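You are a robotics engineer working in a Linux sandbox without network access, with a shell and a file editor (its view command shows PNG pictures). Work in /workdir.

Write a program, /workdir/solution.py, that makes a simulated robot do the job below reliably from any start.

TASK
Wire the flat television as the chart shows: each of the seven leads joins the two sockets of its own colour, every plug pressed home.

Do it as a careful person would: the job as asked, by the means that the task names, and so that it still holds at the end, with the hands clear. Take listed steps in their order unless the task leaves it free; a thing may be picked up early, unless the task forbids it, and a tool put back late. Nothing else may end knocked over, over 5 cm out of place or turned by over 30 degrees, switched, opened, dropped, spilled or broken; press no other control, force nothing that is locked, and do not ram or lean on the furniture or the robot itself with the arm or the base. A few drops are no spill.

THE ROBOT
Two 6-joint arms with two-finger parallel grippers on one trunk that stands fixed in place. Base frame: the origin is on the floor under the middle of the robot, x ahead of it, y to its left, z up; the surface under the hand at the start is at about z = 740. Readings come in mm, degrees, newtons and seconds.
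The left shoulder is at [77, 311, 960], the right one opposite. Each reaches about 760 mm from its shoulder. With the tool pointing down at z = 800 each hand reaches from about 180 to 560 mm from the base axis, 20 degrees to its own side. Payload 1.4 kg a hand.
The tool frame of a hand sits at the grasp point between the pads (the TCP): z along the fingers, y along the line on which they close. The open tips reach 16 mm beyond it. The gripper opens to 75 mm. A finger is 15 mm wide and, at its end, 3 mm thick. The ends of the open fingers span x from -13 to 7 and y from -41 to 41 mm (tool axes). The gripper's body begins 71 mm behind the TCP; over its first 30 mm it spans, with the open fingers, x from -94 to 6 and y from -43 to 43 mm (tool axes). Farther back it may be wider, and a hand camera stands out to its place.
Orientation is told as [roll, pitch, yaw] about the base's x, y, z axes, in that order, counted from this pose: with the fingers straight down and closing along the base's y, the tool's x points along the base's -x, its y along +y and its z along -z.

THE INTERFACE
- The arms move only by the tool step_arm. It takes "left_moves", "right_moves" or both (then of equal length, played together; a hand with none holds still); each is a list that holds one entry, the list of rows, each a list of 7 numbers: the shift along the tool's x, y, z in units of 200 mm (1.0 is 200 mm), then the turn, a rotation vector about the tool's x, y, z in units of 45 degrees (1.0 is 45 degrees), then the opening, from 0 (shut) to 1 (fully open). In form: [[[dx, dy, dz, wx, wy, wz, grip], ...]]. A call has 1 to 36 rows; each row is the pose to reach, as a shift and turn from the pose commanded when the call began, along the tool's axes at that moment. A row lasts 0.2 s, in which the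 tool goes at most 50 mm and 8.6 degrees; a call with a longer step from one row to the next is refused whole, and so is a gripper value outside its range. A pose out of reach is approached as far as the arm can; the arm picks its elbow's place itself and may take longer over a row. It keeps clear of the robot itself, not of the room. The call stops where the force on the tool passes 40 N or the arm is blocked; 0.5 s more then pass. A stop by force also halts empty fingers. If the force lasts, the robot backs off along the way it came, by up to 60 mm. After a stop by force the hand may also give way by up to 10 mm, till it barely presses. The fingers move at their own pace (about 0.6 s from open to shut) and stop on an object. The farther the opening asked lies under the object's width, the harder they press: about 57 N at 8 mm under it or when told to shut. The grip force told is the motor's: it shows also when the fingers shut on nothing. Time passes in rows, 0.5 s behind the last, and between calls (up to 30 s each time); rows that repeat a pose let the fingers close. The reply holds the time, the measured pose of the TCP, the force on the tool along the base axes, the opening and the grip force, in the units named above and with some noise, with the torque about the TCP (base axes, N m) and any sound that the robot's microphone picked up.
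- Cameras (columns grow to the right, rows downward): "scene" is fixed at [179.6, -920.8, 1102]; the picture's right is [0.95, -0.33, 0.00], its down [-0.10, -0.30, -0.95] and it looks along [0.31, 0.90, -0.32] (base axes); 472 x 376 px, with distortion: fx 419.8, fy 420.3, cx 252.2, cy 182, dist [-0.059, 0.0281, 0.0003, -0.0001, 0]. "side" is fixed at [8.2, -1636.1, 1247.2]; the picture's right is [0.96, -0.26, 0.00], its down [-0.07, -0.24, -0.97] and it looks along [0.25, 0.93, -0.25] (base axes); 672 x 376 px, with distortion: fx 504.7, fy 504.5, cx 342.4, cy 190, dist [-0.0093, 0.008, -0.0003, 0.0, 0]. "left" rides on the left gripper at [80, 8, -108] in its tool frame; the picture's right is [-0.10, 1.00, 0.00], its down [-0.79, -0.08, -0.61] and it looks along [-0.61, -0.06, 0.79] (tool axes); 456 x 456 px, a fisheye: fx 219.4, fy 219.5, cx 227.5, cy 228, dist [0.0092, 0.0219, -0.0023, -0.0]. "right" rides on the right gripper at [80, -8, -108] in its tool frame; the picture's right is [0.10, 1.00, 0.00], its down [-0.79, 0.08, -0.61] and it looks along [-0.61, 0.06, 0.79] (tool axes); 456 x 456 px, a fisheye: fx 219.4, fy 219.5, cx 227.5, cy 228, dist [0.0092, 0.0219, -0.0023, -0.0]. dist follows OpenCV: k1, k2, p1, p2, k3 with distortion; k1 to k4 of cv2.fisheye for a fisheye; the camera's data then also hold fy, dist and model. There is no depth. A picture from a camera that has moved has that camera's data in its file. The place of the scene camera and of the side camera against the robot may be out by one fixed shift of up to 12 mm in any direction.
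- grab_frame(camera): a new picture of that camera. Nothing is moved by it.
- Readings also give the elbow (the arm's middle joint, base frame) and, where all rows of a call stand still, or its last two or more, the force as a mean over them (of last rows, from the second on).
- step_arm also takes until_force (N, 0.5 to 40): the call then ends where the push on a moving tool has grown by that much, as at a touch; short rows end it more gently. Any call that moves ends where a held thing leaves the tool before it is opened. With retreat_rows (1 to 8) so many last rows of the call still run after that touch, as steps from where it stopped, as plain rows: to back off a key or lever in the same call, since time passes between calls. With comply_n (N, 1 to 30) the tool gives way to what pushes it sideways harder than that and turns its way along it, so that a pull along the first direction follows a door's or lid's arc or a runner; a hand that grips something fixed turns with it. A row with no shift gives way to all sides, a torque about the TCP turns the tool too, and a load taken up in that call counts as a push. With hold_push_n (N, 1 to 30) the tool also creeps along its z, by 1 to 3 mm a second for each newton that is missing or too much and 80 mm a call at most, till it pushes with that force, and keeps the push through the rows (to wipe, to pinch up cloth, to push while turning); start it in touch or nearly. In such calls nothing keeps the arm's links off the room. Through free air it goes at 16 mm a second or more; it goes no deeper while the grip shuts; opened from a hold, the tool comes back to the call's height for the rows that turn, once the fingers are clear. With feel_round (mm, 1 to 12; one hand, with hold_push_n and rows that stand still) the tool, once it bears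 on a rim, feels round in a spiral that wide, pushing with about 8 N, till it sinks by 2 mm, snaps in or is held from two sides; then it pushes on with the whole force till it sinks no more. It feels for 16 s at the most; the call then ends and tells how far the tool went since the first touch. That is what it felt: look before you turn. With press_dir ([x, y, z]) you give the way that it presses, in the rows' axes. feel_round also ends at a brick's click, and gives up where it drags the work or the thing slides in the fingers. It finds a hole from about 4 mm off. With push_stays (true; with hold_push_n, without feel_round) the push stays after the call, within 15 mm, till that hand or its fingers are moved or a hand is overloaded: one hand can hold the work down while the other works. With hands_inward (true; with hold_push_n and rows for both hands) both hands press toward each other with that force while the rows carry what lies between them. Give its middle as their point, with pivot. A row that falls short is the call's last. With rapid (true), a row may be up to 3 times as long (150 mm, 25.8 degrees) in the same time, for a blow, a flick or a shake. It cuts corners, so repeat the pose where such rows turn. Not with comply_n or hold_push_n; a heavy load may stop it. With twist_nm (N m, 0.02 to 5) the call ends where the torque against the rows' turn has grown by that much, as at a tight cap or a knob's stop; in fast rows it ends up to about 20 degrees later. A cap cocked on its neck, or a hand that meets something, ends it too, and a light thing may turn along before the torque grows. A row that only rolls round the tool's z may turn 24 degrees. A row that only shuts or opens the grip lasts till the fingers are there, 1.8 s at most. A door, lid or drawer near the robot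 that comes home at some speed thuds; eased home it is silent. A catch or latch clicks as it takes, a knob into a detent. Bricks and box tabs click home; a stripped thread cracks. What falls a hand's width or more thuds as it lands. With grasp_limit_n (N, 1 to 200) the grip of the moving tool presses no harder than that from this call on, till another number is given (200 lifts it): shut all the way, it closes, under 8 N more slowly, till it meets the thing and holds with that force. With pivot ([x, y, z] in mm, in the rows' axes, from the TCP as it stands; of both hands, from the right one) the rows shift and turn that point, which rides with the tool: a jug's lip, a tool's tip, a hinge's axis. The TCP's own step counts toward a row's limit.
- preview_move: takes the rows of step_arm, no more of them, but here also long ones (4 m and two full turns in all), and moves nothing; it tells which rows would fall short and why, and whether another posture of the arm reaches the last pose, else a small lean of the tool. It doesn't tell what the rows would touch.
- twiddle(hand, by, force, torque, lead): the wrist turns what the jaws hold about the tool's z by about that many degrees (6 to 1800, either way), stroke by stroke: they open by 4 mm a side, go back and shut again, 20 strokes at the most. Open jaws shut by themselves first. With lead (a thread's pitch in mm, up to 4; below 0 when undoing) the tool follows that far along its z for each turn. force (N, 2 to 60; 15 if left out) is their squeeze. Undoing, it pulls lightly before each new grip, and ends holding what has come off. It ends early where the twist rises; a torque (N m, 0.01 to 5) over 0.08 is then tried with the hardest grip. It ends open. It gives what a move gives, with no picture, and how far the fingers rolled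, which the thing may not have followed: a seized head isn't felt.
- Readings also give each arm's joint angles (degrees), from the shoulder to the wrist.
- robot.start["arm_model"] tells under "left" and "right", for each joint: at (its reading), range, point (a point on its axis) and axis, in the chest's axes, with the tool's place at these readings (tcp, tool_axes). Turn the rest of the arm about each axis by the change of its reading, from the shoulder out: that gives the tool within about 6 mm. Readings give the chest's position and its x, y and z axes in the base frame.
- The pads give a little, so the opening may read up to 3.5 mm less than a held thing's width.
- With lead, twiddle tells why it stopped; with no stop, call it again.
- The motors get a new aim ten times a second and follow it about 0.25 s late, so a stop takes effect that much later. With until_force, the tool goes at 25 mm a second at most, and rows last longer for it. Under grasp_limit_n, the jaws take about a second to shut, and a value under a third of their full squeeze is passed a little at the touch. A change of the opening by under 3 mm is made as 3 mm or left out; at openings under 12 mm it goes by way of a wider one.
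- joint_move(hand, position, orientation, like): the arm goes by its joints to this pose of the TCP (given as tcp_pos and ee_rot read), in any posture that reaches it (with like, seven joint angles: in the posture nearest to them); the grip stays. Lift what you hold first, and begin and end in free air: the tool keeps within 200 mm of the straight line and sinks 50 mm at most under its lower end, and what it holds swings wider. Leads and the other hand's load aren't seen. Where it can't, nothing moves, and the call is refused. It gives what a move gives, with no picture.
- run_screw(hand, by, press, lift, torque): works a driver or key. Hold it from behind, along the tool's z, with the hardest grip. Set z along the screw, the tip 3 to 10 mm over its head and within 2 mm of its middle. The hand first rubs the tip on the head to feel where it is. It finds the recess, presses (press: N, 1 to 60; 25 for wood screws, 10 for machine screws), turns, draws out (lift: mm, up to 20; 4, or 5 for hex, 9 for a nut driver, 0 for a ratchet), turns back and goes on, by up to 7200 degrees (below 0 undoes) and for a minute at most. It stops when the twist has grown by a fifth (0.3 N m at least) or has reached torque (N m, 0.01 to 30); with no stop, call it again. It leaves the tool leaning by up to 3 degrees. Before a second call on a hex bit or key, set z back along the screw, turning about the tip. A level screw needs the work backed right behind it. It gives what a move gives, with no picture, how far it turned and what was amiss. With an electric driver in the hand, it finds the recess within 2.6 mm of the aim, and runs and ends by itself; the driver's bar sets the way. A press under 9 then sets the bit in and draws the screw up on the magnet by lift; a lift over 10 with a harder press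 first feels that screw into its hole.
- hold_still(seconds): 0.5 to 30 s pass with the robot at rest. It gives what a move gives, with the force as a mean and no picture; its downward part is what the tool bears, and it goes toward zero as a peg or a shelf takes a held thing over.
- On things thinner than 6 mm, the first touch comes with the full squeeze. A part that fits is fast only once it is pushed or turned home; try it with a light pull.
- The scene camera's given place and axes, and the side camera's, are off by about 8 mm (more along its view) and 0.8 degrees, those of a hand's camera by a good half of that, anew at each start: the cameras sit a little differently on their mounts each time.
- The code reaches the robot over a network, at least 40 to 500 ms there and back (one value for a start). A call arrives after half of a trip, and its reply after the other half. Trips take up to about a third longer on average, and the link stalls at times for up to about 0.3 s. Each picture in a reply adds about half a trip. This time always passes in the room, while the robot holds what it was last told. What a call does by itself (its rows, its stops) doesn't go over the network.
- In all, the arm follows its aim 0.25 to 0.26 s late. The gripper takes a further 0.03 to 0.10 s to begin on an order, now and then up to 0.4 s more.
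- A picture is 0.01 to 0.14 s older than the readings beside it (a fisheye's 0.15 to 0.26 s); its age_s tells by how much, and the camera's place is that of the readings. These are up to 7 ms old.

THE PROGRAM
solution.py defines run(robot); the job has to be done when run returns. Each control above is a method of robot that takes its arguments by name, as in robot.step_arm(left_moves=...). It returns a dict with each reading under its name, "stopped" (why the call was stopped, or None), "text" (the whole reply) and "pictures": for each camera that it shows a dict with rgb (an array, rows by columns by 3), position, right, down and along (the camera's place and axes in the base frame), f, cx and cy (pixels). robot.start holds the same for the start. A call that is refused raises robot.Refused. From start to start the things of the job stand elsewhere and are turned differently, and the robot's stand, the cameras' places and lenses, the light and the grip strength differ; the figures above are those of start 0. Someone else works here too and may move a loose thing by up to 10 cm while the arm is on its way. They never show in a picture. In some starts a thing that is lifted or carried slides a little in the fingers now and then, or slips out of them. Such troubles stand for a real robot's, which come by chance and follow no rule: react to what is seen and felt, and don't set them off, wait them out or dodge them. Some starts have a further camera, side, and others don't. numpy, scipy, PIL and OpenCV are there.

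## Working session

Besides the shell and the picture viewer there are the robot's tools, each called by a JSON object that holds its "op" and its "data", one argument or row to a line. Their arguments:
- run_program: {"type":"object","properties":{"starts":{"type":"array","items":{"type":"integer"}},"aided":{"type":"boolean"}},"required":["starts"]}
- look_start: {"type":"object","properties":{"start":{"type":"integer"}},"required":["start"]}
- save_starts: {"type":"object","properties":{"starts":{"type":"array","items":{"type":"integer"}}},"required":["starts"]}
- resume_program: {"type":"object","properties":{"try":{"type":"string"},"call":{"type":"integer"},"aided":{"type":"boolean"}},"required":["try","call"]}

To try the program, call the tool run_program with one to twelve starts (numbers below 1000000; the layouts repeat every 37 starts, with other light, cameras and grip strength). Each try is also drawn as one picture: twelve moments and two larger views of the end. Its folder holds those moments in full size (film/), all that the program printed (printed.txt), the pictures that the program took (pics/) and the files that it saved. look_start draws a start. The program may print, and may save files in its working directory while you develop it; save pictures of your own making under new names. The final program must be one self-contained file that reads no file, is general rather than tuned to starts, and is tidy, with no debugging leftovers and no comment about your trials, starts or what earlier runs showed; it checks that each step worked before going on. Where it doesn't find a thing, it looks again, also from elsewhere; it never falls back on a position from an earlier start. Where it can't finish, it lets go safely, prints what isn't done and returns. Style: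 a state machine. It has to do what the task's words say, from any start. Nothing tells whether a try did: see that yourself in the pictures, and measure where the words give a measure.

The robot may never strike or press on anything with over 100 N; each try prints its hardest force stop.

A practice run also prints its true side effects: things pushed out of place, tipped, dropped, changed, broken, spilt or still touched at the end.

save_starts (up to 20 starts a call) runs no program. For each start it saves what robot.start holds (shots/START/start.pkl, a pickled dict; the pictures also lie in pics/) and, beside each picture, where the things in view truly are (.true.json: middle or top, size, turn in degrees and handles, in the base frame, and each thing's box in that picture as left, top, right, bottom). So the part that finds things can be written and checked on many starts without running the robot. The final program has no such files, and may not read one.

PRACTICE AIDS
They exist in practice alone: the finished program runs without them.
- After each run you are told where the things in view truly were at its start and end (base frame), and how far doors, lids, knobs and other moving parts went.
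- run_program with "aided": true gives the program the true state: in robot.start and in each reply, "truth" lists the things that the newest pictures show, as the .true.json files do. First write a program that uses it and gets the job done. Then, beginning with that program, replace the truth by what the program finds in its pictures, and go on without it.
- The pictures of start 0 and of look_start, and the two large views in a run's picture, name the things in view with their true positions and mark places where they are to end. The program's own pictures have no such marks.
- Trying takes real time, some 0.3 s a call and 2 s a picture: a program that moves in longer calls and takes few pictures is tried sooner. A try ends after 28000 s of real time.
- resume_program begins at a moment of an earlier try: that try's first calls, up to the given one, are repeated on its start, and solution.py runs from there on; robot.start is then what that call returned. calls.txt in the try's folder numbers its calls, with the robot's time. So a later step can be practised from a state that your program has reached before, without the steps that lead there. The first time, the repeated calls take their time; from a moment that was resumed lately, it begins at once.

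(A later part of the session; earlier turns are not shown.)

```bash
cd /workdir; sed -n 188,256p src/b_see.py; cat src/c_plan.py
```

```text
    cue = np.full(len(points), CUES.index("dark"))
    spread = np.array([3, 3, 5, 0.4, 0.4, 0.4])
    pose, _ = view.search((points - 1.5 * outward, points + 1.5 * outward, cue, points[:0], cue[:0]), view.pose, spread)
    pose, found = view.fit(lambda *_: (points, tangent, outward, cue), pose, view.pose, 2 * spread, (4, 3, 2, 2, 1.5))
    return nominal @ inv(pose) @ view.pose, found


class Boxes:
    """A rigid model of boxes, each (middle, size, cue); one without height is a flat patch."""

    def __init__(self, boxes, step):
        self.middle, size = (np.array([box[i] for box in boxes], float) for i in (0, 1))
        self.half = size / 2
        self.cue = np.array([CUES.index(box[2]) for box in boxes])
        rows = []
        for index, (middle, half) in enumerate(zip(self.middle, self.half)):
            for axis in range(3):
                tangent, first, second = np.roll(np.eye(3), -axis, 0)
                count = int(np.ceil((2 * half[axis] - 2) / max(step, half[axis] / 10)))
                for a, b in ((1, 1), (1, -1), (-1, 1), (-1, -1)):
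                    normals = a * first, b * second
                    if half[2] == 0 and min(normals[0][2], normals[1][2]) < 0:
                        continue
                    for t in (np.arange(max(count, 0)) + 0.5) / max(count, 1) * 2 - 1:
                        point = middle + half * (normals[0] + normals[1]) + tangent * t * (half[axis] - 1)
                        rows.append((*point, *tangent, *normals[0], *normals[1], index))
        rows = np.array(rows)
        self.points, self.tangent, self.first, self.second = (rows[:, i:i + 3] for i in (0, 3, 6, 9))
        self.owner = rows[:, 12].astype(int)

    def hidden(self, points, eye):
        """Whether a box lies between each point and the eye, both in the model's frame."""
        way = unit(eye - points)
        way = np.where(np.abs(way) < 1e-6, 1e-6, way)[:, None]
        a, b = ((self.middle + s * (self.half - 0.1) - points[:, None]) / way for s in (-1, 1))
        near, far = np.minimum(a, b).max(-1), np.maximum(a, b).min(-1)
        return ((far > np.maximum(near, 0.5)) & (self.half[:, 2] > 0)).any(1)

    def outline(self, view, pose, masked=True):
        """The edge points that the view shows, with tangents, outward directions and cues."""
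        eye = put(inv(pose), [view.eye])[0]
        way = unit(eye - self.points)
        a, b = ((way * normal).sum(1) for normal in (self.first, self.second))
        flat = self.half[self.owner, 2] == 0
        rim = flat | (a * b < 0)
        outward = self.first + self.second
        outward[flat, 2] = 0
        across = unit(np.cross(self.tangent, way))
        outward = across * np.sign((across * outward).sum(1) + 1e-9)[:, None]
        keep = (flat | (np.maximum(a, b) > 0)) & (rim | (np.minimum(a, b) > 0.2))
        keep &= np.abs((way * self.tangent).sum(1)) < 0.97
        keep[keep] = ~self.hidden(self.points[keep], eye)
        if masked:
            keep &= view.sees(view.project(put(pose, self.points - outward)))
        cue = np.where(rim, self.cue[self.owner], CUES.index("none"))
        return self.points[keep], self.tangent[keep], outward[keep], cue[keep]

    def probes(self, view, pose, depth, most=160, masked=False):
        """Points just inside and outside the outline, and on the boxes' faces, for View.rate."""
        points, _, outward, cue = self.outline(view, pose, masked)
        every = max(1, len(points) // most)
        points, outward, cue = points[::every], outward[::every], cue[::every]
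        coloured = cue < CUES.index("dark")
        owner = np.argmin(np.abs(np.abs(points[:, None] - self.middle) - self.half).sum(-1)
                          + 1e3 * (cue[:, None] != self.cue), 1)
        filling = (points + self.middle[owner])[coloured] / 2
        return points - depth * outward, points + depth * outward, cue, filling[::2], cue[coloured][::2]


# ---------------------------------------------------------------- planning

# Balls (x, y, z, radius) that stand for a hand; a finger's y counts from its pad.
FINGER_BALLS = np.array([(3, 2, 12, 4), (-4, 2, 11, 4), (2, 3, 0, 5), (-14, 3, -1, 5), (0, 6, -17, 7), (-28, 6, -18, 7),
                         (-4, 10, -38, 11), (-46, 9, -40, 10), (-7, 14, -60, 15), (-45, 14, -60, 15), (-78, 12, -62, 14)])
BODY_BALLS = np.array([*((x, y, -86, 19) for x in (-77, -44, -11) for y in (-26, 26)), (-44, 0, -122, 34),
                       (10, 0, -128, 9), (35, 0, -128, 9), (60, 0, -128, 9), (90, 0, -125, 21)])
RADII = np.r_[FINGER_BALLS[:, 3].repeat(2), BODY_BALLS[:, 3], 40, 38, 45, 42, 42, 45, 50, 45]
TIPS, FINGERS = 8, 2 * len(FINGER_BALLS)
CAMERA, GRIPPER_BODY = np.array([80.0, 0, -108]), ((-94, -43, -140), (6, 43, -71))


def lack(value, wanted):
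    """0 where a value is as large as wanted, 1 where it is zero, and more below that."""
    return np.square(np.maximum(wanted - value, 0) / wanted)


def optimise(cost, centre, spread, count=400):
    """The cheapest vector that random search finds round a centre, and its cost; cost takes a stack of them."""
    x = np.vstack([centre, centre + RANDOM.normal(size=(2 * count, len(centre))) * spread])
    for width in (0.5, 0.3, 0.17, 0.09, 0.04, 0.0):
        costs = cost(x)
        elite = x[np.argsort(costs)[:max(2, int(40 * width))]]
        noise = RANDOM.normal(size=(count // 2, len(centre))) * RANDOM.uniform(0.2, 1.3, (count // 2, 1))
        x = np.vstack([elite, elite[RANDOM.integers(len(elite), size=count // 2)] + noise * width * spread])
    return elite[0], float(costs.min())


class Posture:
    """An arm at a stack of joint angles, as balls."""

    def __init__(self, hand, q, gap, margin=None):
        joints, self.tool = joint_frames(hand, q)
        self.hand, self.q = hand, q
        self.margin = np.minimum(q - JOINT_LOW, JOINT_HIGH - q).min(-1) if margin is None else margin
        fingers = (FINGER_BALLS[:, None, :3] + [0, gap / 2, 0]) * [[1, 1, 1], [1, -1, 1]]
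        (shoulder, _), (elbow, _), (knuckle, _), (wrist, axis) = joints[1:5]
        links = [wrist, wrist + 74 * SIDE[hand] * axis, *(knuckle + t * (elbow - knuckle) for t in np.linspace(0, 1, 5)),
                 (shoulder + elbow) / 2]
        self.balls = np.concatenate([put(self.tool, np.vstack([*fingers, BODY_BALLS[:, :3]])), np.stack(links, -2)], -2)

    @classmethod
    def at(cls, hand, pose, gap):
        q, margin = inverse(hand, pose)
        return cls(hand, q, gap, margin)

    def distance(self, points, radii, skip=0):
        """The least distance to other balls, leaving out the first of its own."""
        own = self.balls[..., skip:, :]
        squares = (np.square(own).sum(-1)[..., None] + np.square(points).sum(-1)[..., None, :]
                   - 2 * own @ np.swapaxes(points, -1, -2))
        return (np.sqrt(np.maximum(squares, 0)) - RADII[skip:, None] - radii).min((-1, -2))

    def crowding(self, other, meeting=False):
        """The cost of being near the other arm; where the hands meet, their fingers may come close."""
        if not meeting:
            return 3 * lack(self.distance(other.balls, RADII), 30)
        return 3 * lack(np.minimum(self.distance(other.balls, RADII, FINGERS), other.distance(self.balls, RADII, FINGERS)), 25)


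def cable_curve(start, out, end, back, count=9):
    """Points on a slack cable that leaves its two ends in these directions; a shorter one bends it sooner."""
    start, out, end, back = np.broadcast_arrays(start, out, end, back)
    handle = 25 + 0.3 * norm(end - start)[..., None]
    t = np.linspace(0, 1, count)[:, None]
    weights = np.hstack([(1 - t) ** 3, 3 * t * (1 - t) ** 2, 3 * t ** 2 * (1 - t), t ** 3])
    return weights @ np.stack([start, start + handle * out, end + handle * back, end], -2)


def box_distance(points, low, high):
    outside = np.maximum(np.subtract(low, points), points - high)
    return norm(np.maximum(outside, 0)) + np.minimum(outside.max(-1), 0)


class Room:
    """What stands about: the table, the robot's stand, the television with its seated plugs, and the chart."""

    def __init__(self):
        self.tv, self.seated = tv_guess(420, 50, 0), set()

    def socket(self, colour, index):
        return self.tv @ shift(*SOCKETS[colour][index], 0)

    def local(self, points):
        return (points - place(self.tv)) @ self.tv[:3, :3]

    def on_table(self, points):
        """Whether points lie beside the television and the chart."""
        x, y, _ = np.moveaxis(self.local(points), -1, 0)
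        return (x < -128) | (np.abs(y) > np.where(x > 165, 300, 212))

    def clearance(self, points, table=True):
        local = self.local(points)
        chart = np.maximum(0.94 * (185 + 0.35 * local[..., 2] - local[..., 0]), np.abs(local[..., 1]) - 290)
        return np.minimum.reduce([points[..., 2] - TABLE_Z * table, box_distance(local, (-118, -206, -99), (138, 206, -3)), chart,
                                  box_distance(points, (-200, -435, 0), (168, 435, 846)),
                                  norm(points[..., :2] - [-20, 0]) - 60])

    def plugs(self, sockets):
        return put(self.tv, [(*SOCKETS[colour][index], z) for colour, index in sockets for z in (10, 24)])

    def arch(self, colour):
        """Points on the cable of a lead that is wired."""
        a, b = put(self.tv, [(*xy, 20) for xy in SOCKETS[colour]])
        return cable_curve(a, 1.4 * Z, b, 1.4 * Z)[1:-1]

    def tangle(self, posture, sockets, skip=0):
        """The cost of being near the plugs in these sockets and near the cables between them."""
        cost = 3 * lack(posture.distance(self.plugs(sockets), 10, skip), 12) if sockets else 0
        arches = [self.arch(colour) for colour, index in sockets if index == 0 and (colour, 1) in sockets]
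        return cost + (0.15 * np.minimum(lack(posture.distance(np.vstack(arches), 3), 25), 3) if arches else 0)

    def strain(self, posture, room=30, skip=0):
        """The cost of a posture: near a joint's limit, near straight, or nearer than room to anything."""
        clearance = (self.clearance(posture.balls) - RADII)[..., skip:].min(-1)
        base = posture.distance(np.array([[60, -300 * SIDE[posture.hand], z] for z in (890, 960)]), 60)
        return (3 * lack(posture.margin, 9) + 0.5 * lack(posture.q[..., 2] - JOINT_LOW[2], 35)
                + 3 * lack(clearance, room) + 3 * lack(base, 30) + self.tangle(posture, self.seated, skip))


# ---------------------------------------------------------------- how plugs are held and seated

GRASP_POINT, CABLE_POINT, STUB = np.array([2.0, 0, 14.5]), np.array([0.0, 0, 11.0]), 45.0
FLAT_TILT, STEEP_TILT = 52.0, 39.0
LEAN, SIDE_LEAN = 12.0, 5.0
BEND, TAKE_GAP = 25.0, 48.0
JOINT_STIFFNESS = np.array([80.0, 80, 80, 10, 10, 10])


def roll_between(a, b):
    """How far plug b is turned about its axis against plug a; half a turn makes no difference."""
    return (heading((inv(a) @ b)[..., :3, 0]) + 90) % 180 - 90


class Hold:
    """How a hand holds a lead: the near plug's pose in the tool's frame, and how far behind it the grip is."""

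    def __init__(self, plug, stub=0.0):
        self.plug, self.seen, self.stub = plug, plug, stub
        self.tilt = np.degrees(np.arctan2(plug[0, 2], plug[2, 2]))
        self.roll = roll_between(turn(Y, self.tilt), plug)
        self.wide = abs(self.roll) < 45

    @classmethod
    def on_plug(cls, wide, tilt):
        return cls(shift(GRASP_POINT) @ turn(Y, tilt) @ turn(Z, 0 if wide else 90))

    @classmethod
    def on_cable(cls, roll, tilt=90.0, stub=STUB):
        return cls(shift(CABLE_POINT) @ turn(Y, tilt) @ turn(Z, roll) @ shift(0, 0, stub), stub)

    def outlet(self, tool):
        """Where the free cable leaves the hand, and in which direction."""
        plug = tool @ self.plug
        return place(plug) - max(self.stub, PLUG_BACK) * plug[..., :3, 2], -plug[..., :3, 2]

    def free_length(self, colour):
        return LEAD_LENGTH[colour] - 7 - PLUG_BACK - max(self.stub, PLUG_BACK)

    def hanging(self, tool, colour):
        """The far plug's pose when it hangs free."""
        start, way = self.outlet(tool)
        angle = np.arccos(np.clip(-way[..., 2:], -1, 1))
        drop = self.free_length(colour) + PLUG_BACK - 2 * BEND * (1 - np.cos(angle / 2))
        at = start + unit(way * [1, 1, 0]) * 2 * BEND * np.sin(angle / 2) - drop * Z
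        rot = turn(unit(np.cross(way, -Z)), np.degrees(angle[..., 0])) @ tool @ self.plug @ turn(X, 180)
        return frame(rot[..., :3, :3], at)


def pressing(hand, q, point, force):
    """How far the joints' aims have to lead for a force at a point."""
    return np.degrees(jacobian(hand, q, point)[:3].T @ force / JOINT_STIFFNESS)


class Berth:
    """One way for a hand to seat a plug: the socket, the hand's heading on the television, and its tilt."""

    def __init__(self, hand, colour, index, yaw, tilt):
        self.hand, self.colour, self.index, self.yaw = hand, colour, index, yaw
        self.key, self.hold = (colour, index), Hold.on_plug(yaw == 0, tilt)
        self.steep = tilt < FLAT_TILT

    def mouth(self, tv):
        """The middle of the socket's mouth, with x along the hand's heading."""
        return tv @ shift(*SOCKETS[self.colour][self.index], 0) @ turn(Z, self.yaw)

    def plug(self, tv, tip, lean=0.0, side=0.0):
        """The plug's pose with its tip here, leaning away from the hand and to the left."""
        return (self.mouth(tv) @ shift(tip) @ turn(Y, lean) @ turn(X, -side) @ DOWN
                @ turn(Z, 0 if self.hold.wide else 90) @ shift(0, 0, -PLUG_TIP))

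    def seated(self, tv):
        return self.plug(tv, (SEAT_HEIGHT - PLUG_TIP) * Z)

    def postures(self, tv):
        """The arm with the plug home, at the socket's mouth, and above it."""
        plugs = [self.seated(tv), self.plug(tv, 3 * Z, LEAN, SIDE_LEAN), self.plug(tv, 40 * Z, LEAN)]
        return Posture.at(self.hand, np.array(plugs) @ inv(self.hold.plug), 22)

    def cost(self, room):
        postures = self.postures(room.tv)
        q = postures.q[0] + pressing(self.hand, postures.q[0], place(self.mouth(room.tv)), -30 * Z)
        return (room.strain(postures, 3, FINGERS).max() + lack(Posture(self.hand, q, 22).margin, 4)
                + 0.1 * self.hold.wide + 0.3 * self.steep)


def wirings(room, colour):
    """The ways to wire a lead, each (cost, first berth, second berth)."""
    ways = []
    for hand in HANDS:
        berths = [Berth(hand, colour, index, yaw, tilt)
                  for index in (0, 1) for yaw in (-90, 0, 90) for tilt in (FLAT_TILT, STEEP_TILT)]
        costs = {berth: berth.cost(room) for berth in berths}
        for second in berths:
            other = colour, 1 - second.index
            ahead = unit(place(inv(second.mouth(room.tv)) @ room.socket(*other)))[0]
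            cost = costs[second] + room.tangle(second.postures(room.tv), {other}).max() + 0.4 * max(0.2 - ahead, 0)
            ways += [(cost + costs[first] + 0.3 * first.steep, first, second) for first in berths if first.key == other]
    return sorted(ways, key=lambda way: way[0])[:16]


def plan_order(room, nearer):
    """The leads' order and wirings, so that hands stay clear of what is wired; nearer tells each lead's side."""
    options = {}
    for colour, hand in nearer.items():
        options[colour] = []
        for cost, first, second in wirings(room, colour):
            handovers = 1 if first.hand == hand else 2 * second.hold.wide
            postures = [berth.postures(room.tv) for berth in (first, second)]
            clash = {other: sum(room.tangle(posture, {(other, 0), (other, 1)}).max() for posture in postures)
                     for other in nearer if other != colour}
            options[colour].append((cost + 0.3 * handovers, clash, (first, second)))
    plans = {frozenset(): (0.0, [])}
    for _ in nearer:
        longer = {}
        for done, (total, steps) in plans.items():
            for colour in (colour for colour in nearer if colour not in done):
                for cost, clash, berths in options[colour]:
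                    cost += total + sum(clash[other] for other in done)
                    if cost < longer.get(done | {colour}, (np.inf,))[0]:
                        longer[done | {colour}] = cost, steps + [berths]
        plans = longer
    return plans[frozenset(nearer)][1]
```

```bash
cd /workdir; cat src/d_move.py src/e_cell.py
```

```text
# ---------------------------------------------------------------- moving

FRICTION = np.array([0.4, 1.1, 0.8, 0.8, 0.8, 0.6])
PLAY = np.array([0.6, 0.8, 0.8, 1.5, 1.3, 2.0])
SAG = np.array([0, -0.5, -0.3, 0.2, 0, 0])
FULL_OPEN = 75.0
PARK = {hand: shift(300, 430 * SIDE[hand], 1020) @ DOWN for hand in HANDS}


class Setback(Exception):
    """A step did not work out; the state machine looks again and decides anew."""


def read_pose(reading, hand):
    rot = Rotation.from_euler("xyz", reading[hand + "_ee_rot"], degrees=True).as_matrix()
    return frame(rot, reading[hand + "_tcp_pos"]) @ DOWN


def picture_pose(picture):
    u, _, v = np.linalg.svd(np.array([picture["right"], picture["down"], picture["along"]], float).T)
    return frame(u @ v, picture["position"])


def table_colour(view):
    """The colour that a neutral grey as bright as the table has in this picture."""
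    pixels = view.rgb[view.free[..., 0] > 0]
    red, blue = (pixels[:, i] / (pixels[:, 1] + 1) for i in (0, 2))
    pixels = pixels[(red > 0.8) & (red < 1.15) & (blue > 0.78) & (blue < 1.12)]
    return np.median(pixels[pixels[:, 1] >= np.percentile(pixels[:, 1], 60)], 0) / TABLE_TINT


class Arms:
    """Both arms, commanded in joint angles, and their cameras."""

    def __init__(self, robot):
        self.robot, self.reading, self.heard = robot, robot.start, ""
        self.offset = {hand: np.zeros(6) for hand in HANDS}
        self.aim = {hand: self.joints(hand) for hand in HANDS}
        self.opening = {hand: FULL_OPEN for hand in HANDS}
        self.sag = {hand: SAG.copy() for hand in HANDS}
        self.mount = {hand: inv(read_pose(robot.start, hand)) @ picture_pose(robot.start["pictures"][hand])
                      for hand in HANDS}
        self.balance = {hand: np.ones(3) for hand in HANDS}

    def joints(self, hand):
        return inverse(hand, read_pose(self.reading, hand))[0] + self.offset[hand]

    def tool(self, hand):
        return forward(hand, self.joints(hand))

    def gap(self, hand):
        return self.reading[hand + "_finger_gap"]

    def correct(self, offsets):
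        """From now on, count each arm's joint angles with these offsets to its readings."""
        for hand in HANDS:
            self.aim[hand] = self.aim[hand] + offsets[hand] - self.offset[hand]
        self.offset = offsets

    def look(self, hand):
        self.picture = self.robot.grab_frame(camera=hand)["pictures"][hand]
        return View(self.picture, self.tool(hand), self.mount[hand], self.gap(hand), self.balance[hand])

    def calibrate(self, hand):
        """Find a camera's colour cast and its place on the hand; it has to look at the table."""
        self.balance[hand] = np.ones(3)
        self.balance[hand] = table_colour(self.look(hand))
        view = View(self.picture, self.tool(hand), self.mount[hand], self.gap(hand), self.balance[hand])
        mount, found = calibrate_mount(view, self.mount[hand])
        if found > 0.6:
            self.mount[hand] = mount
        return found > 0.6

    def home(self, hand):
        """Go to the parking pose by an absolute command, which later steps count from."""
        self.reading = self.robot.joint_move(hand=hand, position=place(PARK[hand]).tolist(), orientation=[0, 0, 0])
        self.aim[hand] = inverse(hand, PARK[hand])[0] + self.offset[hand]

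    def play(self, rows):
        """Send rows of joint aims, equally many for each hand named."""
        for first in range(0, len(next(iter(rows.values()))), 36):
            moves, last = {}, {}
            for hand, aims in rows.items():
                aims = np.clip(aims[first:first + 36] - self.offset[hand], JOINT_LOW + 0.5, JOINT_HIGH - 0.5)
                steps = inv(forward(hand, self.aim[hand] - self.offset[hand])) @ forward(hand, aims)
                moves[hand + "_moves"] = [[[*map(float, untwist(step) / ([200] * 3 + [45] * 3)),
                                            self.opening[hand] / FULL_OPEN] for step in steps]]
                last[hand] = aims[-1] + self.offset[hand]
            self.reading = self.robot.step_arm(**moves)
            text, stopped = self.reading["text"], self.reading["stopped"]
            self.heard += "".join(line for line in text.split("\n") if "heard" in line)
            for hand in rows:
                self.aim[hand] = self.joints(hand) if stopped or f"{hand} hand out of reach" in text else last[hand]
            if stopped:
                raise Setback(f"a move was stopped ({stopped})")

    def sweep(self, stations, step=36.0, hold=1):
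        """Pass through joint angles, in step for the hands named, in rows that the robot accepts."""
        rows = {hand: [self.aim[hand]] for hand in stations}
        for goals in zip(*stations.values()):
            goals, count = {hand: goal + self.sag[hand] for hand, goal in zip(stations, goals)}, 1
            for hand, goal in goals.items():
                poses = forward(hand, np.linspace(rows[hand][-1], goal, 5))
                hops = np.array([untwist(hop) for hop in inv(poses[:-1]) @ poses[1:]])
                count = max(count, np.ceil(4 * max(norm(hops[:, :3]).max() / step, norm(hops[:, 3:]).max() / 7.6)))
            for hand, goal in goals.items():
                rows[hand] += list(np.linspace(rows[hand][-1], goal, int(count) + 1)[1:])
        self.play({hand: aims[1:] + aims[-1:] * hold for hand, aims in rows.items()})

    def glide(self, hand, *poses, step=25.0):
        self.sweep({hand: list(inverse(hand, np.array(poses))[0])}, step)

    def run_up(self, hand, pose, start):
        """The joint steps from a pose back to a start, each long enough to take up the joint's play."""
        away = inverse(hand, start)[0] - inverse(hand, pose)[0]
        return np.where(away < 0, -1, 1) * np.maximum(np.abs(away), PLAY)

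    def close_in(self, hand, pose, away):
        """Reach a pose closely: back off, then creep up, so that friction acts the same way each time."""
        goal, drag = inverse(hand, pose)[0], -np.sign(away) * FRICTION
        creep = [goal + drag + away * share for share in (0.85, 0.6, 0.38, 0.2, 0.08, 0)]
        self.sweep({hand: [goal + away - drag] * 2 + creep}, 20, hold=2)
        self.sag[hand] = np.clip(self.sag[hand] + 0.6 * (goal - self.joints(hand)), SAG - 2.5 * PLAY, SAG + 2.5 * PLAY)

    def push(self, hand, pose, point, force, rows):
        """Lead the soft joints beyond a pose, so that the hand presses with this force at the point."""
        q = inverse(hand, pose)[0]
        goal = q + pressing(hand, q, point, force)
        self.sweep({hand: list(np.linspace(self.aim[hand] - self.sag[hand], goal, rows + 1)[1:])}, hold=2)

    def yielding(self, hand, point, by):
        """The joint steps that shift a point on the tool with the least effort, so mostly by the soft wrist."""
        speeds = jacobian(hand, self.joints(hand), point)[:3]
        soft = speeds.T / JOINT_STIFFNESS[:, None]
        return np.degrees(soft @ np.linalg.solve(speeds @ soft, by / 1000))

    def grip(self, hand, opening):
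        self.opening[hand] = opening
        self.play({hand: [self.aim[hand]]})


# ---------------------------------------------------------------- both arms and the lead between them

class Cell:
    """The arms in the room, what they hold of the lead at hand, and the moves that have to respect both."""

    def __init__(self, robot):
        self.arms, self.room = Arms(robot), Room()
        self.colour, self.holds = None, {}

    def posture(self, hand):
        return Posture(hand, self.arms.joints(hand), self.arms.opening[hand])

    def anchors(self):
        """The backs of this lead's seated plugs."""
        return [place(self.room.socket(*key)) + (SEAT_HEIGHT + PLUG_BACK) * Z
                for key in self.room.seated if key[0] == self.colour]

    def load_cost(self, postures):
        """The cost of pulling the held lead taut, or of dragging its plugs over things."""
        ends, length, cost = self.anchors(), LEAD_LENGTH.get(self.colour, 0) - 7 - 2 * PLUG_BACK, 0
        for hand, hold in self.holds.items():
            ends.append(hold.outlet(postures[hand].tool)[0])
            length -= max(hold.stub - PLUG_BACK, 0)
            cost = cost + 2 * lack(self.room.clearance(place(postures[hand].tool @ hold.plug)) - PLUG_TIP, 25)
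        if self.holds and len(ends) > 1:
            return cost + 3 * lack(length - norm(ends[0] - ends[1]), 25)
        for hand, hold in self.holds.items():
            hanging = place(hold.hanging(postures[hand].tool, self.colour))
            cost = cost + lack(self.room.clearance(hanging) - PLUG_TIP, 70)
            cost = cost + 0.3 * lack(postures[OTHER[hand]].distance(hanging[..., None, :], 12), 25)
        return cost

    def travel(self, goals, load=True):
        """Bring the hands to their goals by a way that keeps clear of everything; an arm without a goal stays."""
        start = np.concatenate([self.arms.joints(hand) for hand in HANDS])
        end = np.concatenate([inverse(hand, goals[hand])[0] if hand in goals else self.arms.joints(hand) for hand in HANDS])
        free = np.repeat([hand in goals for hand in HANDS], 6)

        def course(x, count):
            t = np.linspace(0, 1, count + 2)[1:-1, None]
            paced = t + np.tanh(x[:, None, 12:]).repeat(6, -1) * np.sin(np.pi * t) / np.pi
            return start + (end - start) * paced + free * x[:, None, :12] * np.sqrt(np.sin(np.pi * t))

        def cost(x):
            q = course(x, 11)
            postures = {hand: Posture(hand, q[..., 6 * i:6 * i + 6], self.arms.opening[hand]) for i, hand in enumerate(HANDS)}
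            total = sum(self.room.strain(postures[hand]) for hand in goals) + postures["left"].crowding(postures["right"])
            return (total + load * self.load_cost(postures)).mean(-1) + np.square(x[:, :12] / 100).sum(-1)

        x = np.zeros(14)
        if cost(x[None])[0] > 0.03:
            x, _ = optimise(cost, x, np.array([8, 8, 10, 12, 10, 12] * 2 + [0.7, 0.7]), 160)
        count = int(np.clip(np.abs(end - start).max() / 8 + np.abs(x[:12]).max() / 3, 1, 9))
        q = np.vstack([course(x[None], count)[0], end])
        self.arms.sweep({hand: list(q[:, 6 * i:6 * i + 6]) for i, hand in enumerate(HANDS) if hand in goals})

    def viewpoint(self, hand, target, distance, yaw=0.0, pitch=0.0):
        """A pose, near the one asked for, from which the hand's camera has a free view of the target."""
        def poses(x):
            return shift(target) @ attitude(x[:, 0], x[:, 1]) @ shift(-CAMERA - x[:, 2:] * unit(Z - 0.12 * X))

        wanted, spread = np.array([yaw, pitch, distance]), np.array([30, 15, 40.0])
        x, _ = optimise(lambda x: self.room.strain(Posture.at(hand, poses(x), self.arms.opening[hand]), 45)
                        + 0.05 * np.square((x - wanted) / spread).sum(-1), wanted, spread, 100)
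        return poses(x[None])[0]

    def look_at(self, hand, target, distance, yaw=0.0, pitch=0.0):
        self.travel({hand: self.viewpoint(hand, target, distance, yaw, pitch), OTHER[hand]: PARK[OTHER[hand]]})
        return self.arms.look(hand)

    def meeting(self, holder, tool, plug, wanted, rolls, hanging):
        """For a stack of offers of a plug to the other hand: the costs, and that hand's poses.

        It may grip from either side and askew by one of the rolls, as its pads square the plug.
        It has to keep off a hanging cable; next to the holder's fingers it has to face them.
        """
        taker, offer = OTHER[holder], Posture.at(holder, tool, 2)
        rolls = np.array(rolls, float)
        pose = plug @ turn(Z, np.r_[rolls, rolls + 180][:, None]) @ inv(wanted.plug)
        near, far = (Posture.at(taker, pose @ shift(0, 0, -back), TAKE_GAP) for back in (0, 60))
        cost = self.room.strain(near) + self.room.strain(far) + offer.crowding(near, True) + offer.crowding(far, True)
        cost += 0.2 * np.square(np.tile(rolls, 2) / 20)[:, None]
        if hanging:
            start, way = self.holds[holder].outlet(tool)
            cable = cable_curve(start, 0.45 * way, place(plug) - PLUG_BACK * plug[..., :3, 2], -plug[..., :3, 2], 17)
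            cost += 1.5 * lack(box_distance(put(inv(pose), cable), *GRIPPER_BODY).min(-1), 22)
            cost += 0.5 * lack(offer.distance(cable[:, 5:], 0, FINGERS), 20)
        else:
            own, other = (unit(np.cross(hand[..., :3, 2], plug[..., :3, 2])) for hand in (tool, pose))
            cost += 1.5 * np.square(1 + (own * other).sum(-1))
        best, each = cost.argmin(0), np.arange(len(plug))
        holding = self.room.strain(offer) + self.room.strain(Posture.at(holder, tool @ shift(0, 0, -45), 20))
        return holding + cost[best, each], pose[best, each]

    def plan_hanging(self, holder, wanted, seen):
        """The cost, and poses of the holder, of the plug that hangs from it, and of the hand that grips there.

        Once the plug has been seen, the holder rather turns about the vertical alone, which leaves it hanging so.
        """
        hold, side, now = self.holds[holder], SIDE[holder], self.arms.tool(holder)
        drift = np.eye(4) if seen is None else inv(hold.hanging(now, self.colour)) @ now @ seen

        def best_near(base, spread):
            def rate(x):
                tool = (shift(place(base) + x[:, :3]) @ turn(Z, x[:, 3]) @ frame(base[:3, :3])
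                        @ turn(Y, x[:, 4]) @ turn(Z, x[:, 5]))
                plug = hold.hanging(tool, self.colour) @ drift
                cost, pose = self.meeting(holder, tool, plug, wanted, (0,) if seen is None else (-15, 0, 15), True)
                cost += lack(self.room.clearance(place(plug)), 115) + 0.25 * lack(1 - hold.outlet(tool)[1][:, 2], 1)
                return cost + 0.01 * np.square(x / spread).sum(-1), tool, plug, pose

            x, _ = optimise(lambda x: rate(x)[0], np.zeros(6), spread, 600)
            return [part[0] for part in rate(x[None])]

        if seen is not None:
            plan = best_near(now, np.array([50, 80, 30, 45, 8, 12.0]))
            if plan[0] < 0.8:
                return plan
        return best_near(shift(350, 40 * side, 1050) @ attitude(-75 * side, 45), np.array([50, 80, 30, 45, 20, 50.0]))

    def plan_stub(self, holder, wanted, seen):
        """The cost, and poses of the holder, of the plug next to its fingers, and of the hand that grips that plug."""
        hold, side, anchors = self.holds[holder], SIDE[holder], self.anchors()
        centre = np.r_[anchors[0] + 100 * Z if anchors else (370, 0, 1040), -80 * side, 75, 0]
        spread = np.array([60, 60, 25, 25, 18, 55.0])
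        askew = np.clip(((wanted.roll - hold.roll + 90) % 180 - 90) / 3, -20, 20)
        now = self.arms.tool(holder)

        def rate(x):
            tool = shift(x[:, :3]) @ attitude(*x[:, 3:].T)
            plug = tool @ (hold.plug if seen is None else hold.seen)
            cost, pose = self.meeting(holder, tool, plug, wanted, (askew,), False)
            hanging = place(hold.hanging(tool, self.colour))
            cable = cable_curve(*hold.outlet(tool), anchors[0] if anchors else hanging, Z)
            if anchors:
                spare = hold.free_length(self.colour) - norm(np.diff(cable, axis=-2)).sum(-1)
                cost += 2 * lack(spare + 10, 20) + 0.05 * np.square((spare - 10) / 30)
            else:
                cost += lack(self.room.clearance(hanging), 90)
            eye = put(pose, [CAMERA - 20 * Z])
            sight = eye + np.linspace(0, 0.8, 7)[:, None] * (place(plug)[:, None] - eye)
            cost += 0.6 * lack(norm(cable[:, 2:, None] - sight[:, None]).min((1, 2)), 35)
            cost += 0.3 * lack(Posture.at(OTHER[holder], pose, TAKE_GAP).distance(cable[:, 3:], 2), 20)
            cost += 0.3 * lack(Posture.at(holder, tool, 2).distance(cable[:, 3:], 2), 12)
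            cost += (seen is not None) * 0.1 * np.square(tool[:, :3, :3] - now[:3, :3]).sum((1, 2))
            return cost + 0.005 * np.square((x - centre) / spread).sum(-1), tool, plug, pose

        x, _ = optimise(lambda x: rate(x)[0], centre, spread, 700)
        return [part[0] for part in rate(x[None])]

    def plan_escort(self, berth):
        """A pose for the helper that leaves the cable slack while the other hand seats its plug."""
        helper = OTHER[berth.hand]
        hold, side, busy = self.holds[helper], SIDE[helper], berth.postures(self.room.tv)
        busy = Posture(berth.hand, busy.q[:, None], 22)
        back = place(berth.seated(self.room.tv)) + PLUG_BACK * Z
        centre = np.r_[back + [0, 70 * side, 110], -75 * side, 55, 0]
        spread = np.array([60, 60, 30, 30, 20, 25.0])

        def cost(x):
            tool = shift(x[:, :3]) @ attitude(*x[:, 3:].T)
            posture, cable = Posture.at(helper, tool, 2), cable_curve(*hold.outlet(tool), back, Z)
            spare = hold.free_length(self.colour) - norm(np.diff(cable, axis=-2)).sum(-1)
            return (self.room.strain(posture) + posture.crowding(busy).max(0) + 2 * lack(spare + 5, 20)
                    + lack(self.room.clearance(place(tool @ hold.plug)), 70)
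                    + 0.01 * np.square((x - centre) / spread).sum(-1))

        x, _ = optimise(cost, centre, spread)
        return shift(x[:3]) @ attitude(*x[3:])
```

```bash
cd /workdir; cat src/f_job.py src/z_run.py
```

```text
# ---------------------------------------------------------------- the job

CABLE_GAP, NARROW_GAP, WIDE_GAP = (0.7, 4.5), (10.5, 13.6), (13.6, 16.8)


class Job(Cell):
    """The state machine: each state is a method that does one step, checks it, and returns the next state."""

    def __init__(self, robot):
        super().__init__(robot)
        self.plan, self.lies, self.setbacks = [], {}, 0

    def run(self):
        state = self.survey
        while state:
            try:
                state = state()
            except Setback as setback:
                print(f"{self.colour or 'start'}, {state.__name__}: {setback}")
                state = self.recover

    # ---- looking round

    def survey(self):
        arms, room = self.arms, self.room
        for hand in HANDS:
            arms.home(hand)
        for hand in HANDS:
            arms.grip(hand, FULL_OPEN)
            for x in (330, 420, 500):
                if arms.calibrate(hand):
                    break
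                self.look_at(hand, (x, 480 * SIDE[hand], TABLE_Z), 330)
        sightings = []
        for hand in HANDS:
            side = SIDE[hand]
            for yaw, pitch, distance, aside in ((0, 5, 360, 0), (-45, 20, 270, 0), (15, 0, 250, 70), (-90, 25, 230, -50),
                                                (-85, 45, 190, 0)):
                known = any(seen[0] == hand for seen in sightings)
                view = self.look_at(hand, put(room.tv, [(0, aside * side, 0)])[0], distance, yaw * side, pitch)
                tv, found = find_tv(view, room.tv, 15 if known else 80)
                if found > 0.6:
                    sightings.append((hand, arms.joints(hand) - arms.offset[hand], inv(view.tool) @ tv))
                    offsets, room.tv = fit_offsets(sightings, tv)
                    arms.correct(offsets)
        if min(sum(seen[0] == hand for seen in sightings) for hand in HANDS) < 3:
            raise Setback("the television was not seen well enough")
        scores = dict.fromkeys(SOCKETS, 0.45)
        for x in (330, 520):
            self.travel({hand: self.viewpoint(hand, (x, place(room.tv)[1] + 340 * SIDE[hand], TABLE_Z), 360) for hand in HANDS})
            for view in [arms.look(hand) for hand in HANDS]:
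                for colour in SOCKETS:
                    path, score = find_lead(view, colour, room.on_table)
                    if score > scores[colour]:
                        scores[colour], self.lies[colour] = score, path.mean(0)
        self.plan = plan_order(room, {colour: self.nearer(self.lies[colour]) if colour in self.lies else None
                                      for colour in SOCKETS})
        return self.decide

    def nearer(self, point):
        return "left" if point[1] > place(self.room.tv)[1] else "right"

    def decide(self):
        """Choose the next step from what is seated and what is held."""
        self.plan = [berths for berths in self.plan if any(berth.key not in self.room.seated for berth in berths)]
        if not self.plan:
            return self.finish
        first, second = self.plan[0]
        self.colour, inserter, helper = first.colour, first.hand, OTHER[first.hand]
        has_plug = inserter in self.holds and not self.holds[inserter].stub
        if first.key in self.room.seated:
            return self.seat if has_plug else self.take_stub if helper in self.holds else self.unplug
        if has_plug:
            return self.seat if helper in self.holds else self.hand_over
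        if helper in self.holds and self.suits(self.holds[helper], first if first.steep else second):
            return self.take_stub if first.steep else self.take_hanging
        return self.hand_over if self.holds else self.fetch

    @staticmethod
    def suits(hold, berth):
        """Whether the plug next to this grip on the cable can be taken for a berth."""
        askew = (hold.roll - berth.hold.roll + 90) % 180 - 90
        return hold.tilt > 0 and 33 < hold.stub < 68 and abs(askew) < 55

    def berth(self):
        return next(berth for berth in self.plan[0] if berth.key not in self.room.seated)

    # ---- fetching a lead

    def locate(self):
        """Find the lead at hand where it lies; returns the hand on that side, its view, and the lead's course."""
        middle = place(self.room.tv)[1]
        spots = [np.array([x, middle + side * y, TABLE_Z]) for y in (320, 500) for x in (320, 520) for side in (1, -1)]
        if self.colour in self.lies:
            spots = sorted([self.lies[self.colour], *spots], key=lambda spot: norm(spot - self.lies[self.colour]))
        for spot in spots:
            for _ in range(2):
                hand = self.nearer(spot)
                self.arms.opening[hand] = FULL_OPEN
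                view = self.look_at(hand, spot * [1, 1, 0] + TABLE_Z * Z, 320)
                path, score = find_lead(view, self.colour, self.room.on_table)
                if score > 0.65:
                    self.lies[self.colour] = path.mean(0)
                    return hand, view, path
                if score < 0.3:
                    break
                spot = path.mean(0)
        raise Setback("the lead was not found")

    def plan_pick(self, hand, view, path):
        """The best grip on a lying cable near the plug at the start of its course: cost, tool pose and hold."""
        first, second = self.plan[0]
        berth = first if first.steep else second
        step, flip, pitch = (a.ravel() for a in np.meshgrid(np.arange(5, 10), (0, 180), np.arange(-24, 37, 6.0)))
        yaw = heading(path[step + 1] - path[step - 1]) + flip
        tool = attitude(yaw, pitch)
        corner = np.clip(pitch / 2, -5, 5)[:, None] * X + 15.5 * Z
        tool = shift(path[step] * [1, 1, 0] + TABLE_Z * Z) @ tool @ shift(-corner)
        holds = [Hold.on_cable(90, 90 + p - f, s * TRACE_STEP) for s, f, p in zip(step, flip, pitch)]
        handovers = [1 if hand == berth.hand else 2 * (not self.suits(hold, berth)) for hold in holds]
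        posture = Posture.at(hand, tool, 20)
        footprint = put(shift(path[step]) @ turn(Z, yaw), [(x, y, 0) for x in (-9, -3, 3, 9) for y in range(-15, 16, 3)])
        cost = (self.room.strain(posture, 12, FINGERS) + self.room.strain(Posture.at(hand, shift(0, 0, 60) @ tool, 20))
                + 3 * lack((self.room.clearance(posture.balls, False) - RADII).min(-1), 6)
                + 1.5 * np.tanh(clutter(view, self.colour, footprint).sum(-1) / 2) + 0.3 * np.array(handovers)
                + np.square(pitch / 40) + np.square((step * TRACE_STEP - STUB) / 35))
        best = np.argmin(cost)
        return cost[best], tool[best], holds[best], path

    def fetch(self):
        """Pinch the lead's cable just behind a plug and lift it."""
        arms = self.arms
        hand, view, whole = self.locate()
        cost, tool, hold, whole = min((self.plan_pick(hand, view, path) for path in (whole, whole[::-1])), key=lambda p: p[0])
        if cost > 5:
            raise Setback("the lead lies out of reach")
        arms.opening[hand] = 20
        self.travel({hand: shift(0, 0, 70) @ tool})
        away = arms.run_up(hand, tool, shift(0, 0, 20) @ tool)
        arms.close_in(hand, shift(0, 0, 35) @ tool, away)
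        view = arms.look(hand)
        path, score = find_lead(view, self.colour, lambda points: norm(points - whole[0]) < 28, whole=False)
        if score < 0.4:
            raise Setback("the lead is no longer there")
        _, tool, hold, _ = self.plan_pick(hand, view, path)
        arms.close_in(hand, shift(0, 0, 4) @ tool, away)
        arms.push(hand, tool, place(tool), -4 * Z, 2)
        arms.grip(hand, 0)
        arms.glide(hand, shift(0, 0, 15) @ tool, shift(0, 0, 40) @ tool, step=12)
        if not CABLE_GAP[0] < arms.gap(hand) < CABLE_GAP[1]:
            arms.glide(hand, shift(0, 0, 12) @ tool)
            arms.grip(hand, 20)
            arms.glide(hand, shift(0, 0, 70) @ tool)
            raise Setback("the cable was missed")
        self.holds[hand] = hold
        over = (whole[-1] - whole[0]) * [0.55, 0.55, 0] + 230 * Z

        def lifted(x):
            return shift(x[:, :3] + over + place(tool)) @ attitude(heading(-tool[:3, 0]), x[:, 3])

        x, _ = optimise(lambda x: self.room.strain(Posture.at(hand, lifted(x), 2)) + np.square(x / [200, 200, 60, 150]).sum(-1),
                        np.zeros(4), np.array([50, 50, 15, 20.0]), 100)
        self.travel({hand: lifted(x[None])[0]}, load=False)
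        self.measure_stub(hand)
        return self.decide

    def measure_stub(self, hand):
        """Look at the plug next to the fingers that hold the cable; returns its pose."""
        hold, view = self.holds[hand], self.arms.look(hand)
        plug = view.tool @ hold.plug
        if hold.tilt > 0:
            droop = np.cross(plug[:3, 2], -Z)
            prior = shift(6 * np.cross(droop, plug[:3, 2])) @ frame((turn(droop, 15) @ plug)[:3, :3], place(plug))
            seen, found = find_plug(view, self.colour, prior, (9, 9, 6, 12, 12, 50))
            if found > 0.4:
                plug, local = seen, inv(view.tool) @ seen
                self.holds[hand] = Hold.on_cable(Hold(local).roll, hold.tilt, norm(place(local) - CABLE_POINT))
                self.holds[hand].seen = local
        return plug

    # ---- from hand to hand

    def spot(self, hand, plug, spread, least=0.4):
        seen, found = find_plug(self.arms.look(hand), self.colour, plug, spread)
        if found < least:
            raise Setback("the plug is not where it should be")
        return seen

    def meet(self, holder, wanted, hanging):
        """Bring the hands together till the free one is just short of its grip; returns the plug's pose."""
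        arms, hand, seen = self.arms, OTHER[holder], None
        arms.opening[hand] = TAKE_GAP
        for _ in range(5):
            cost, tool, plug, goal = (self.plan_hanging if hanging else self.plan_stub)(holder, wanted, seen)
            if cost > 4:
                break
            self.travel({holder: tool, hand: goal @ shift(0, 0, -70)})
            arms.robot.hold_still(seconds=1.5)
            plug = self.spot(hand, plug, (18, 18, 18, 14, 14, 60), 0.3) if hanging else self.measure_stub(holder)
            goal = shift(place(plug) - place(goal @ wanted.plug)) @ goal @ shift(0, 0, -40)
            if Posture.at(hand, goal, TAKE_GAP).crowding(self.posture(holder), True) < 1 < inverse(hand, goal)[1]:
                arms.glide(hand, goal)
                plug = self.spot(hand, plug, (9, 9, 6, 12, 12, 60) if hanging else (9, 9, 6, 6, 6, 20))
            reach, goal = self.grasp_pose(hand, wanted, plug, hanging)
            if reach < cost + 1 and norm(untwist(inv(arms.tool(hand)) @ goal)[3:]) < 40:
                return plug
            seen = inv(arms.tool(holder)) @ plug
        raise Setback("the hands cannot meet at the plug")

    def grasp_pose(self, hand, wanted, plug, hanging):
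        holder = OTHER[hand]
        costs, poses = self.meeting(holder, self.arms.tool(holder)[None], plug[None], wanted, range(-24, 25, 4), hanging)
        return costs[0], poses[0]

    def take(self, hand, wanted, hanging):
        """Steer the open fingers to a grip on, or just behind, a plug that the other hand offers, and shut them."""
        arms = self.arms
        plug = self.meet(OTHER[hand], wanted, hanging)
        goal = self.grasp_pose(hand, wanted, plug, hanging)[1]
        tolerance, rest = np.array([4, 5, 2.5] if wanted.stub else [2, 3, 2]), place(plug)
        for back in (30, 14, 0, 0, 0, 0):
            better = self.grasp_pose(hand, wanted, plug, hanging)[1]
            if back and norm(untwist(inv(goal) @ better)[3:]) < 30:
                goal = better
            if back or norm(place(plug) - rest) < 9:
                rest = place(plug)
            elif hanging:
                # The gripper's body has met the cable; laid flatter, it stands back from it.
                goal = goal @ turn(Y, -3)
            goal = shift(rest - place(goal @ wanted.plug)) @ goal
            if inverse(hand, goal)[1] < 2:
                raise Setback("the plug is out of reach")
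            arms.close_in(hand, goal @ shift(0, 0, -back), arms.run_up(hand, goal, goal @ shift(0, 0, -16)))
            plug = self.spot(hand, plug, (7, 7, 5, 6, 6, 25) if back else (5, 5, 4, 4, 4, 12))
            local = inv(arms.tool(hand)) @ plug
            miss = norm((place(local) - place(wanted.plug)) / tolerance)
            if not back and miss < 1.2:
                break
        if miss > 3.5:
            raise Setback("the plug gives way to the fingers")
        arms.grip(hand, 0)
        low, high = CABLE_GAP if wanted.stub else WIDE_GAP if wanted.wide else NARROW_GAP
        if low < arms.gap(hand) < high:
            if wanted.stub:
                self.holds[hand] = Hold.on_cable(Hold(local).roll)
                return
            self.holds[hand] = Hold(local)
            if self.measure_grasp(hand, arms.look(hand), wanted, 1.0):
                return
        self.let_go(hand, TAKE_GAP)
        raise Setback("the grip did not close well")

    def measure_grasp(self, hand, view, wanted, doubt):
        """Find how the plug sits in the fingers; returns whether it can be seated like that.

        Its distance from the camera and its tilt show poorly, so they only change as far as they are in doubt.
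        """
        hold = self.holds[hand]
        spread = (doubt, 0.5, 2, 0.7, 2 * doubt, 0.7) if wanted.wide else (0.5, doubt, 2, 2 * doubt, 0.7, 0.7)
        prior = shift(place(hold.plug) * [1, 0, 1]) @ turn(Y, hold.tilt) @ turn(Z, 0 if wanted.wide else 90)
        plug, found = find_plug(view, self.colour, view.tool @ prior, spread)
        if doubt < 1 and (found < 0.4 or norm(place(plug) - place(view.tool @ prior)) > 2):
            return self.measure_grasp(hand, view, wanted, 3.0)
        if found < 0.35:
            return False
        self.holds[hand] = hold = Hold(inv(view.tool) @ plug)
        error = place(inv(wanted.plug) @ hold.plug)
        return -4 < error[2] < 6 and norm(error[:2]) < 7 and abs(hold.tilt - wanted.tilt) < 13

    def let_go(self, hand, opening):
        """Open a hand and draw it back."""
        self.holds.pop(hand, None)
        self.arms.grip(hand, opening)
        tool = self.arms.tool(hand)
        self.arms.glide(hand, tool @ shift(0, 0, -20), tool @ shift(0, 0, -45), step=15)

    def hand_over(self):
        """The free hand pinches the cable above the hanging plug; a hand that only held the cable lets go."""
        (holder, hold), = self.holds.items()
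        first, second = self.plan[0]
        self.take(OTHER[holder], Hold.on_cable((first if first.steep and hold.stub else second).hold.roll), True)
        if hold.stub:
            self.let_go(holder, 24)
        self.measure_stub(OTHER[holder])
        return self.decide

    def take_hanging(self):
        berth = self.berth()
        self.take(berth.hand, berth.hold, True)
        return self.decide

    def take_stub(self):
        """The inserter takes the plug next to the helper's fingers, and the helper lets go."""
        berth = self.berth()
        self.take(berth.hand, berth.hold, False)
        self.let_go(OTHER[berth.hand], 10)
        return self.decide

    # ---- seating a plug

    def sight(self, berth):
        """Look at the held plug and its socket; returns the tip's place at the mouth.

        How far off the tip is, is the least certain; so also the height at which it shows over the slot's middle.
        """
        view = self.arms.look(berth.hand)
        tv, found = view.fit(TV_SHARP.outline, self.seen_tv, self.seen_tv, [10, 10, 10, 3, 3, 3], (6, 4, 3, 2, 2, 1.5))
        if found < 0.5:
            tv, found = track_tv(view, self.room.tv, 5, 1.2)
        if found < 0.45:
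            raise Setback("the television is not where it was")
        self.seen_tv, self.room.tv = tv, tv_guess(*place(tv)[:2], heading(tv[:3, 0]))
        if not self.measure_grasp(berth.hand, view, berth.hold, 0.05):
            raise Setback("the plug has shifted in the fingers")
        tip, eye = put(inv(berth.mouth(tv)), [*put(view.tool @ self.holds[berth.hand].plug, [PLUG_TIP * Z]), view.eye])
        return tip, tip[2] - tip[0] * (tip - eye)[2] / (tip - eye)[0]

    def tool_for(self, berth, tip, lean, side):
        return berth.plug(self.seen_tv, tip, lean, side) @ inv(self.holds[berth.hand].plug)

    def line_up(self, berth, aim):
        """Bring the leaning plug's tip just above a point of the socket's mouth."""
        tool = self.tool_for(berth, aim, LEAN, SIDE_LEAN)
        away = self.arms.run_up(berth.hand, tool, shift(0, 0, 10) @ tool)
        for height in (9, 3, 3, 3, 3, 3):
            self.arms.close_in(berth.hand, self.tool_for(berth, aim + height * Z, LEAN, SIDE_LEAN), away)
            miss = self.sight(berth)[0] - aim
            if miss[2] < 5.5 and abs(miss[0]) < 1.5 and abs(miss[1]) < 0.9:
                break

    def press(self, berth):
        """Drop the tongue's low corner into the slot, slide it to the slot's corner, stand it up and push."""
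        arms, hand = self.arms, berth.hand
        mouth, grasp = berth.mouth(self.seen_tv), self.holds[hand].plug @ shift(0, 0, PLUG_TIP)
        upright = berth.seated(self.seen_tv)[:3, :3]
        landing, arms.heard = place(arms.tool(hand) @ grasp), ""

        def lean_on(force, rows, attitude_change=None):
            tip = arms.tool(hand) @ grasp
            if attitude_change is not None:
                tip = frame((mouth @ turn(attitude_change) @ inv(mouth))[:3, :3] @ upright, place(tip))
            arms.push(hand, tip @ inv(grasp), place(tip), mouth[:3, :3] @ force, rows)
            return norm((place(arms.tool(hand) @ grasp) - landing)[:2]) < 11 + abs(force[2]) / 3 and "snap" not in arms.heard

        def sunk(depth):
            tip, height = self.sight(berth)
            return abs(tip[1]) < 2 and abs(tip[0]) < 7 and height < -depth

        going = (lean_on([1.5, 0, -5], 2) and lean_on([3, 3, -6], 4) and lean_on([8, 1, -10], 5)
                 and lean_on([6, 0, -13], 5, np.zeros(3)) and lean_on([3, 0, -20], 3, np.zeros(3)))
        if going and sunk(1.5):
            for force, change in ((26, (0, -3, 0)), (28, (0, 4, 0)), (32, (0, 0, 0))):
                if not lean_on([2, 0, -force], 3, np.array(change, float)):
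                    break
        lean_on([0, 0, -4], 3)
        lean_on([0, 0, -1], 1)
        return sunk(4.5 if "snap" in arms.heard else 6.2)

    def seat(self):
        berth = self.berth()
        hand, helper = berth.hand, OTHER[berth.hand]
        self.seen_tv = self.room.tv
        self.travel({hand: self.tool_for(berth, 35 * Z, LEAN, SIDE_LEAN),
                     helper: self.plan_escort(berth) if helper in self.holds else PARK[helper]})
        self.sight(berth)
        for back, aside in ((4, 0.7), (4, 0.7), (7, 0.7), (1.5, 0.7), (5, 2), (4, 0)):
            self.line_up(berth, np.array([-back * (0.65 if berth.hold.wide else 1), -aside, 0]))
            if self.press(berth):
                self.room.seated.add(berth.key)
                self.let_go(hand, 26)
                return self.decide
        raise Setback("the plug does not go in")

    # ---- setbacks and the end

    def unplug(self):
        return None

    def recover(self):
        self.setbacks += 1
        for hand, hold in list(self.holds.items()):
            if self.arms.gap(hand) < 0.6:
                del self.holds[hand]
            elif not hold.stub:
                return None
        return self.decide if self.setbacks < 5 else None

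    def finish(self):
        self.travel(PARK)
        return None


def run(robot):
    Job(robot).run()
```

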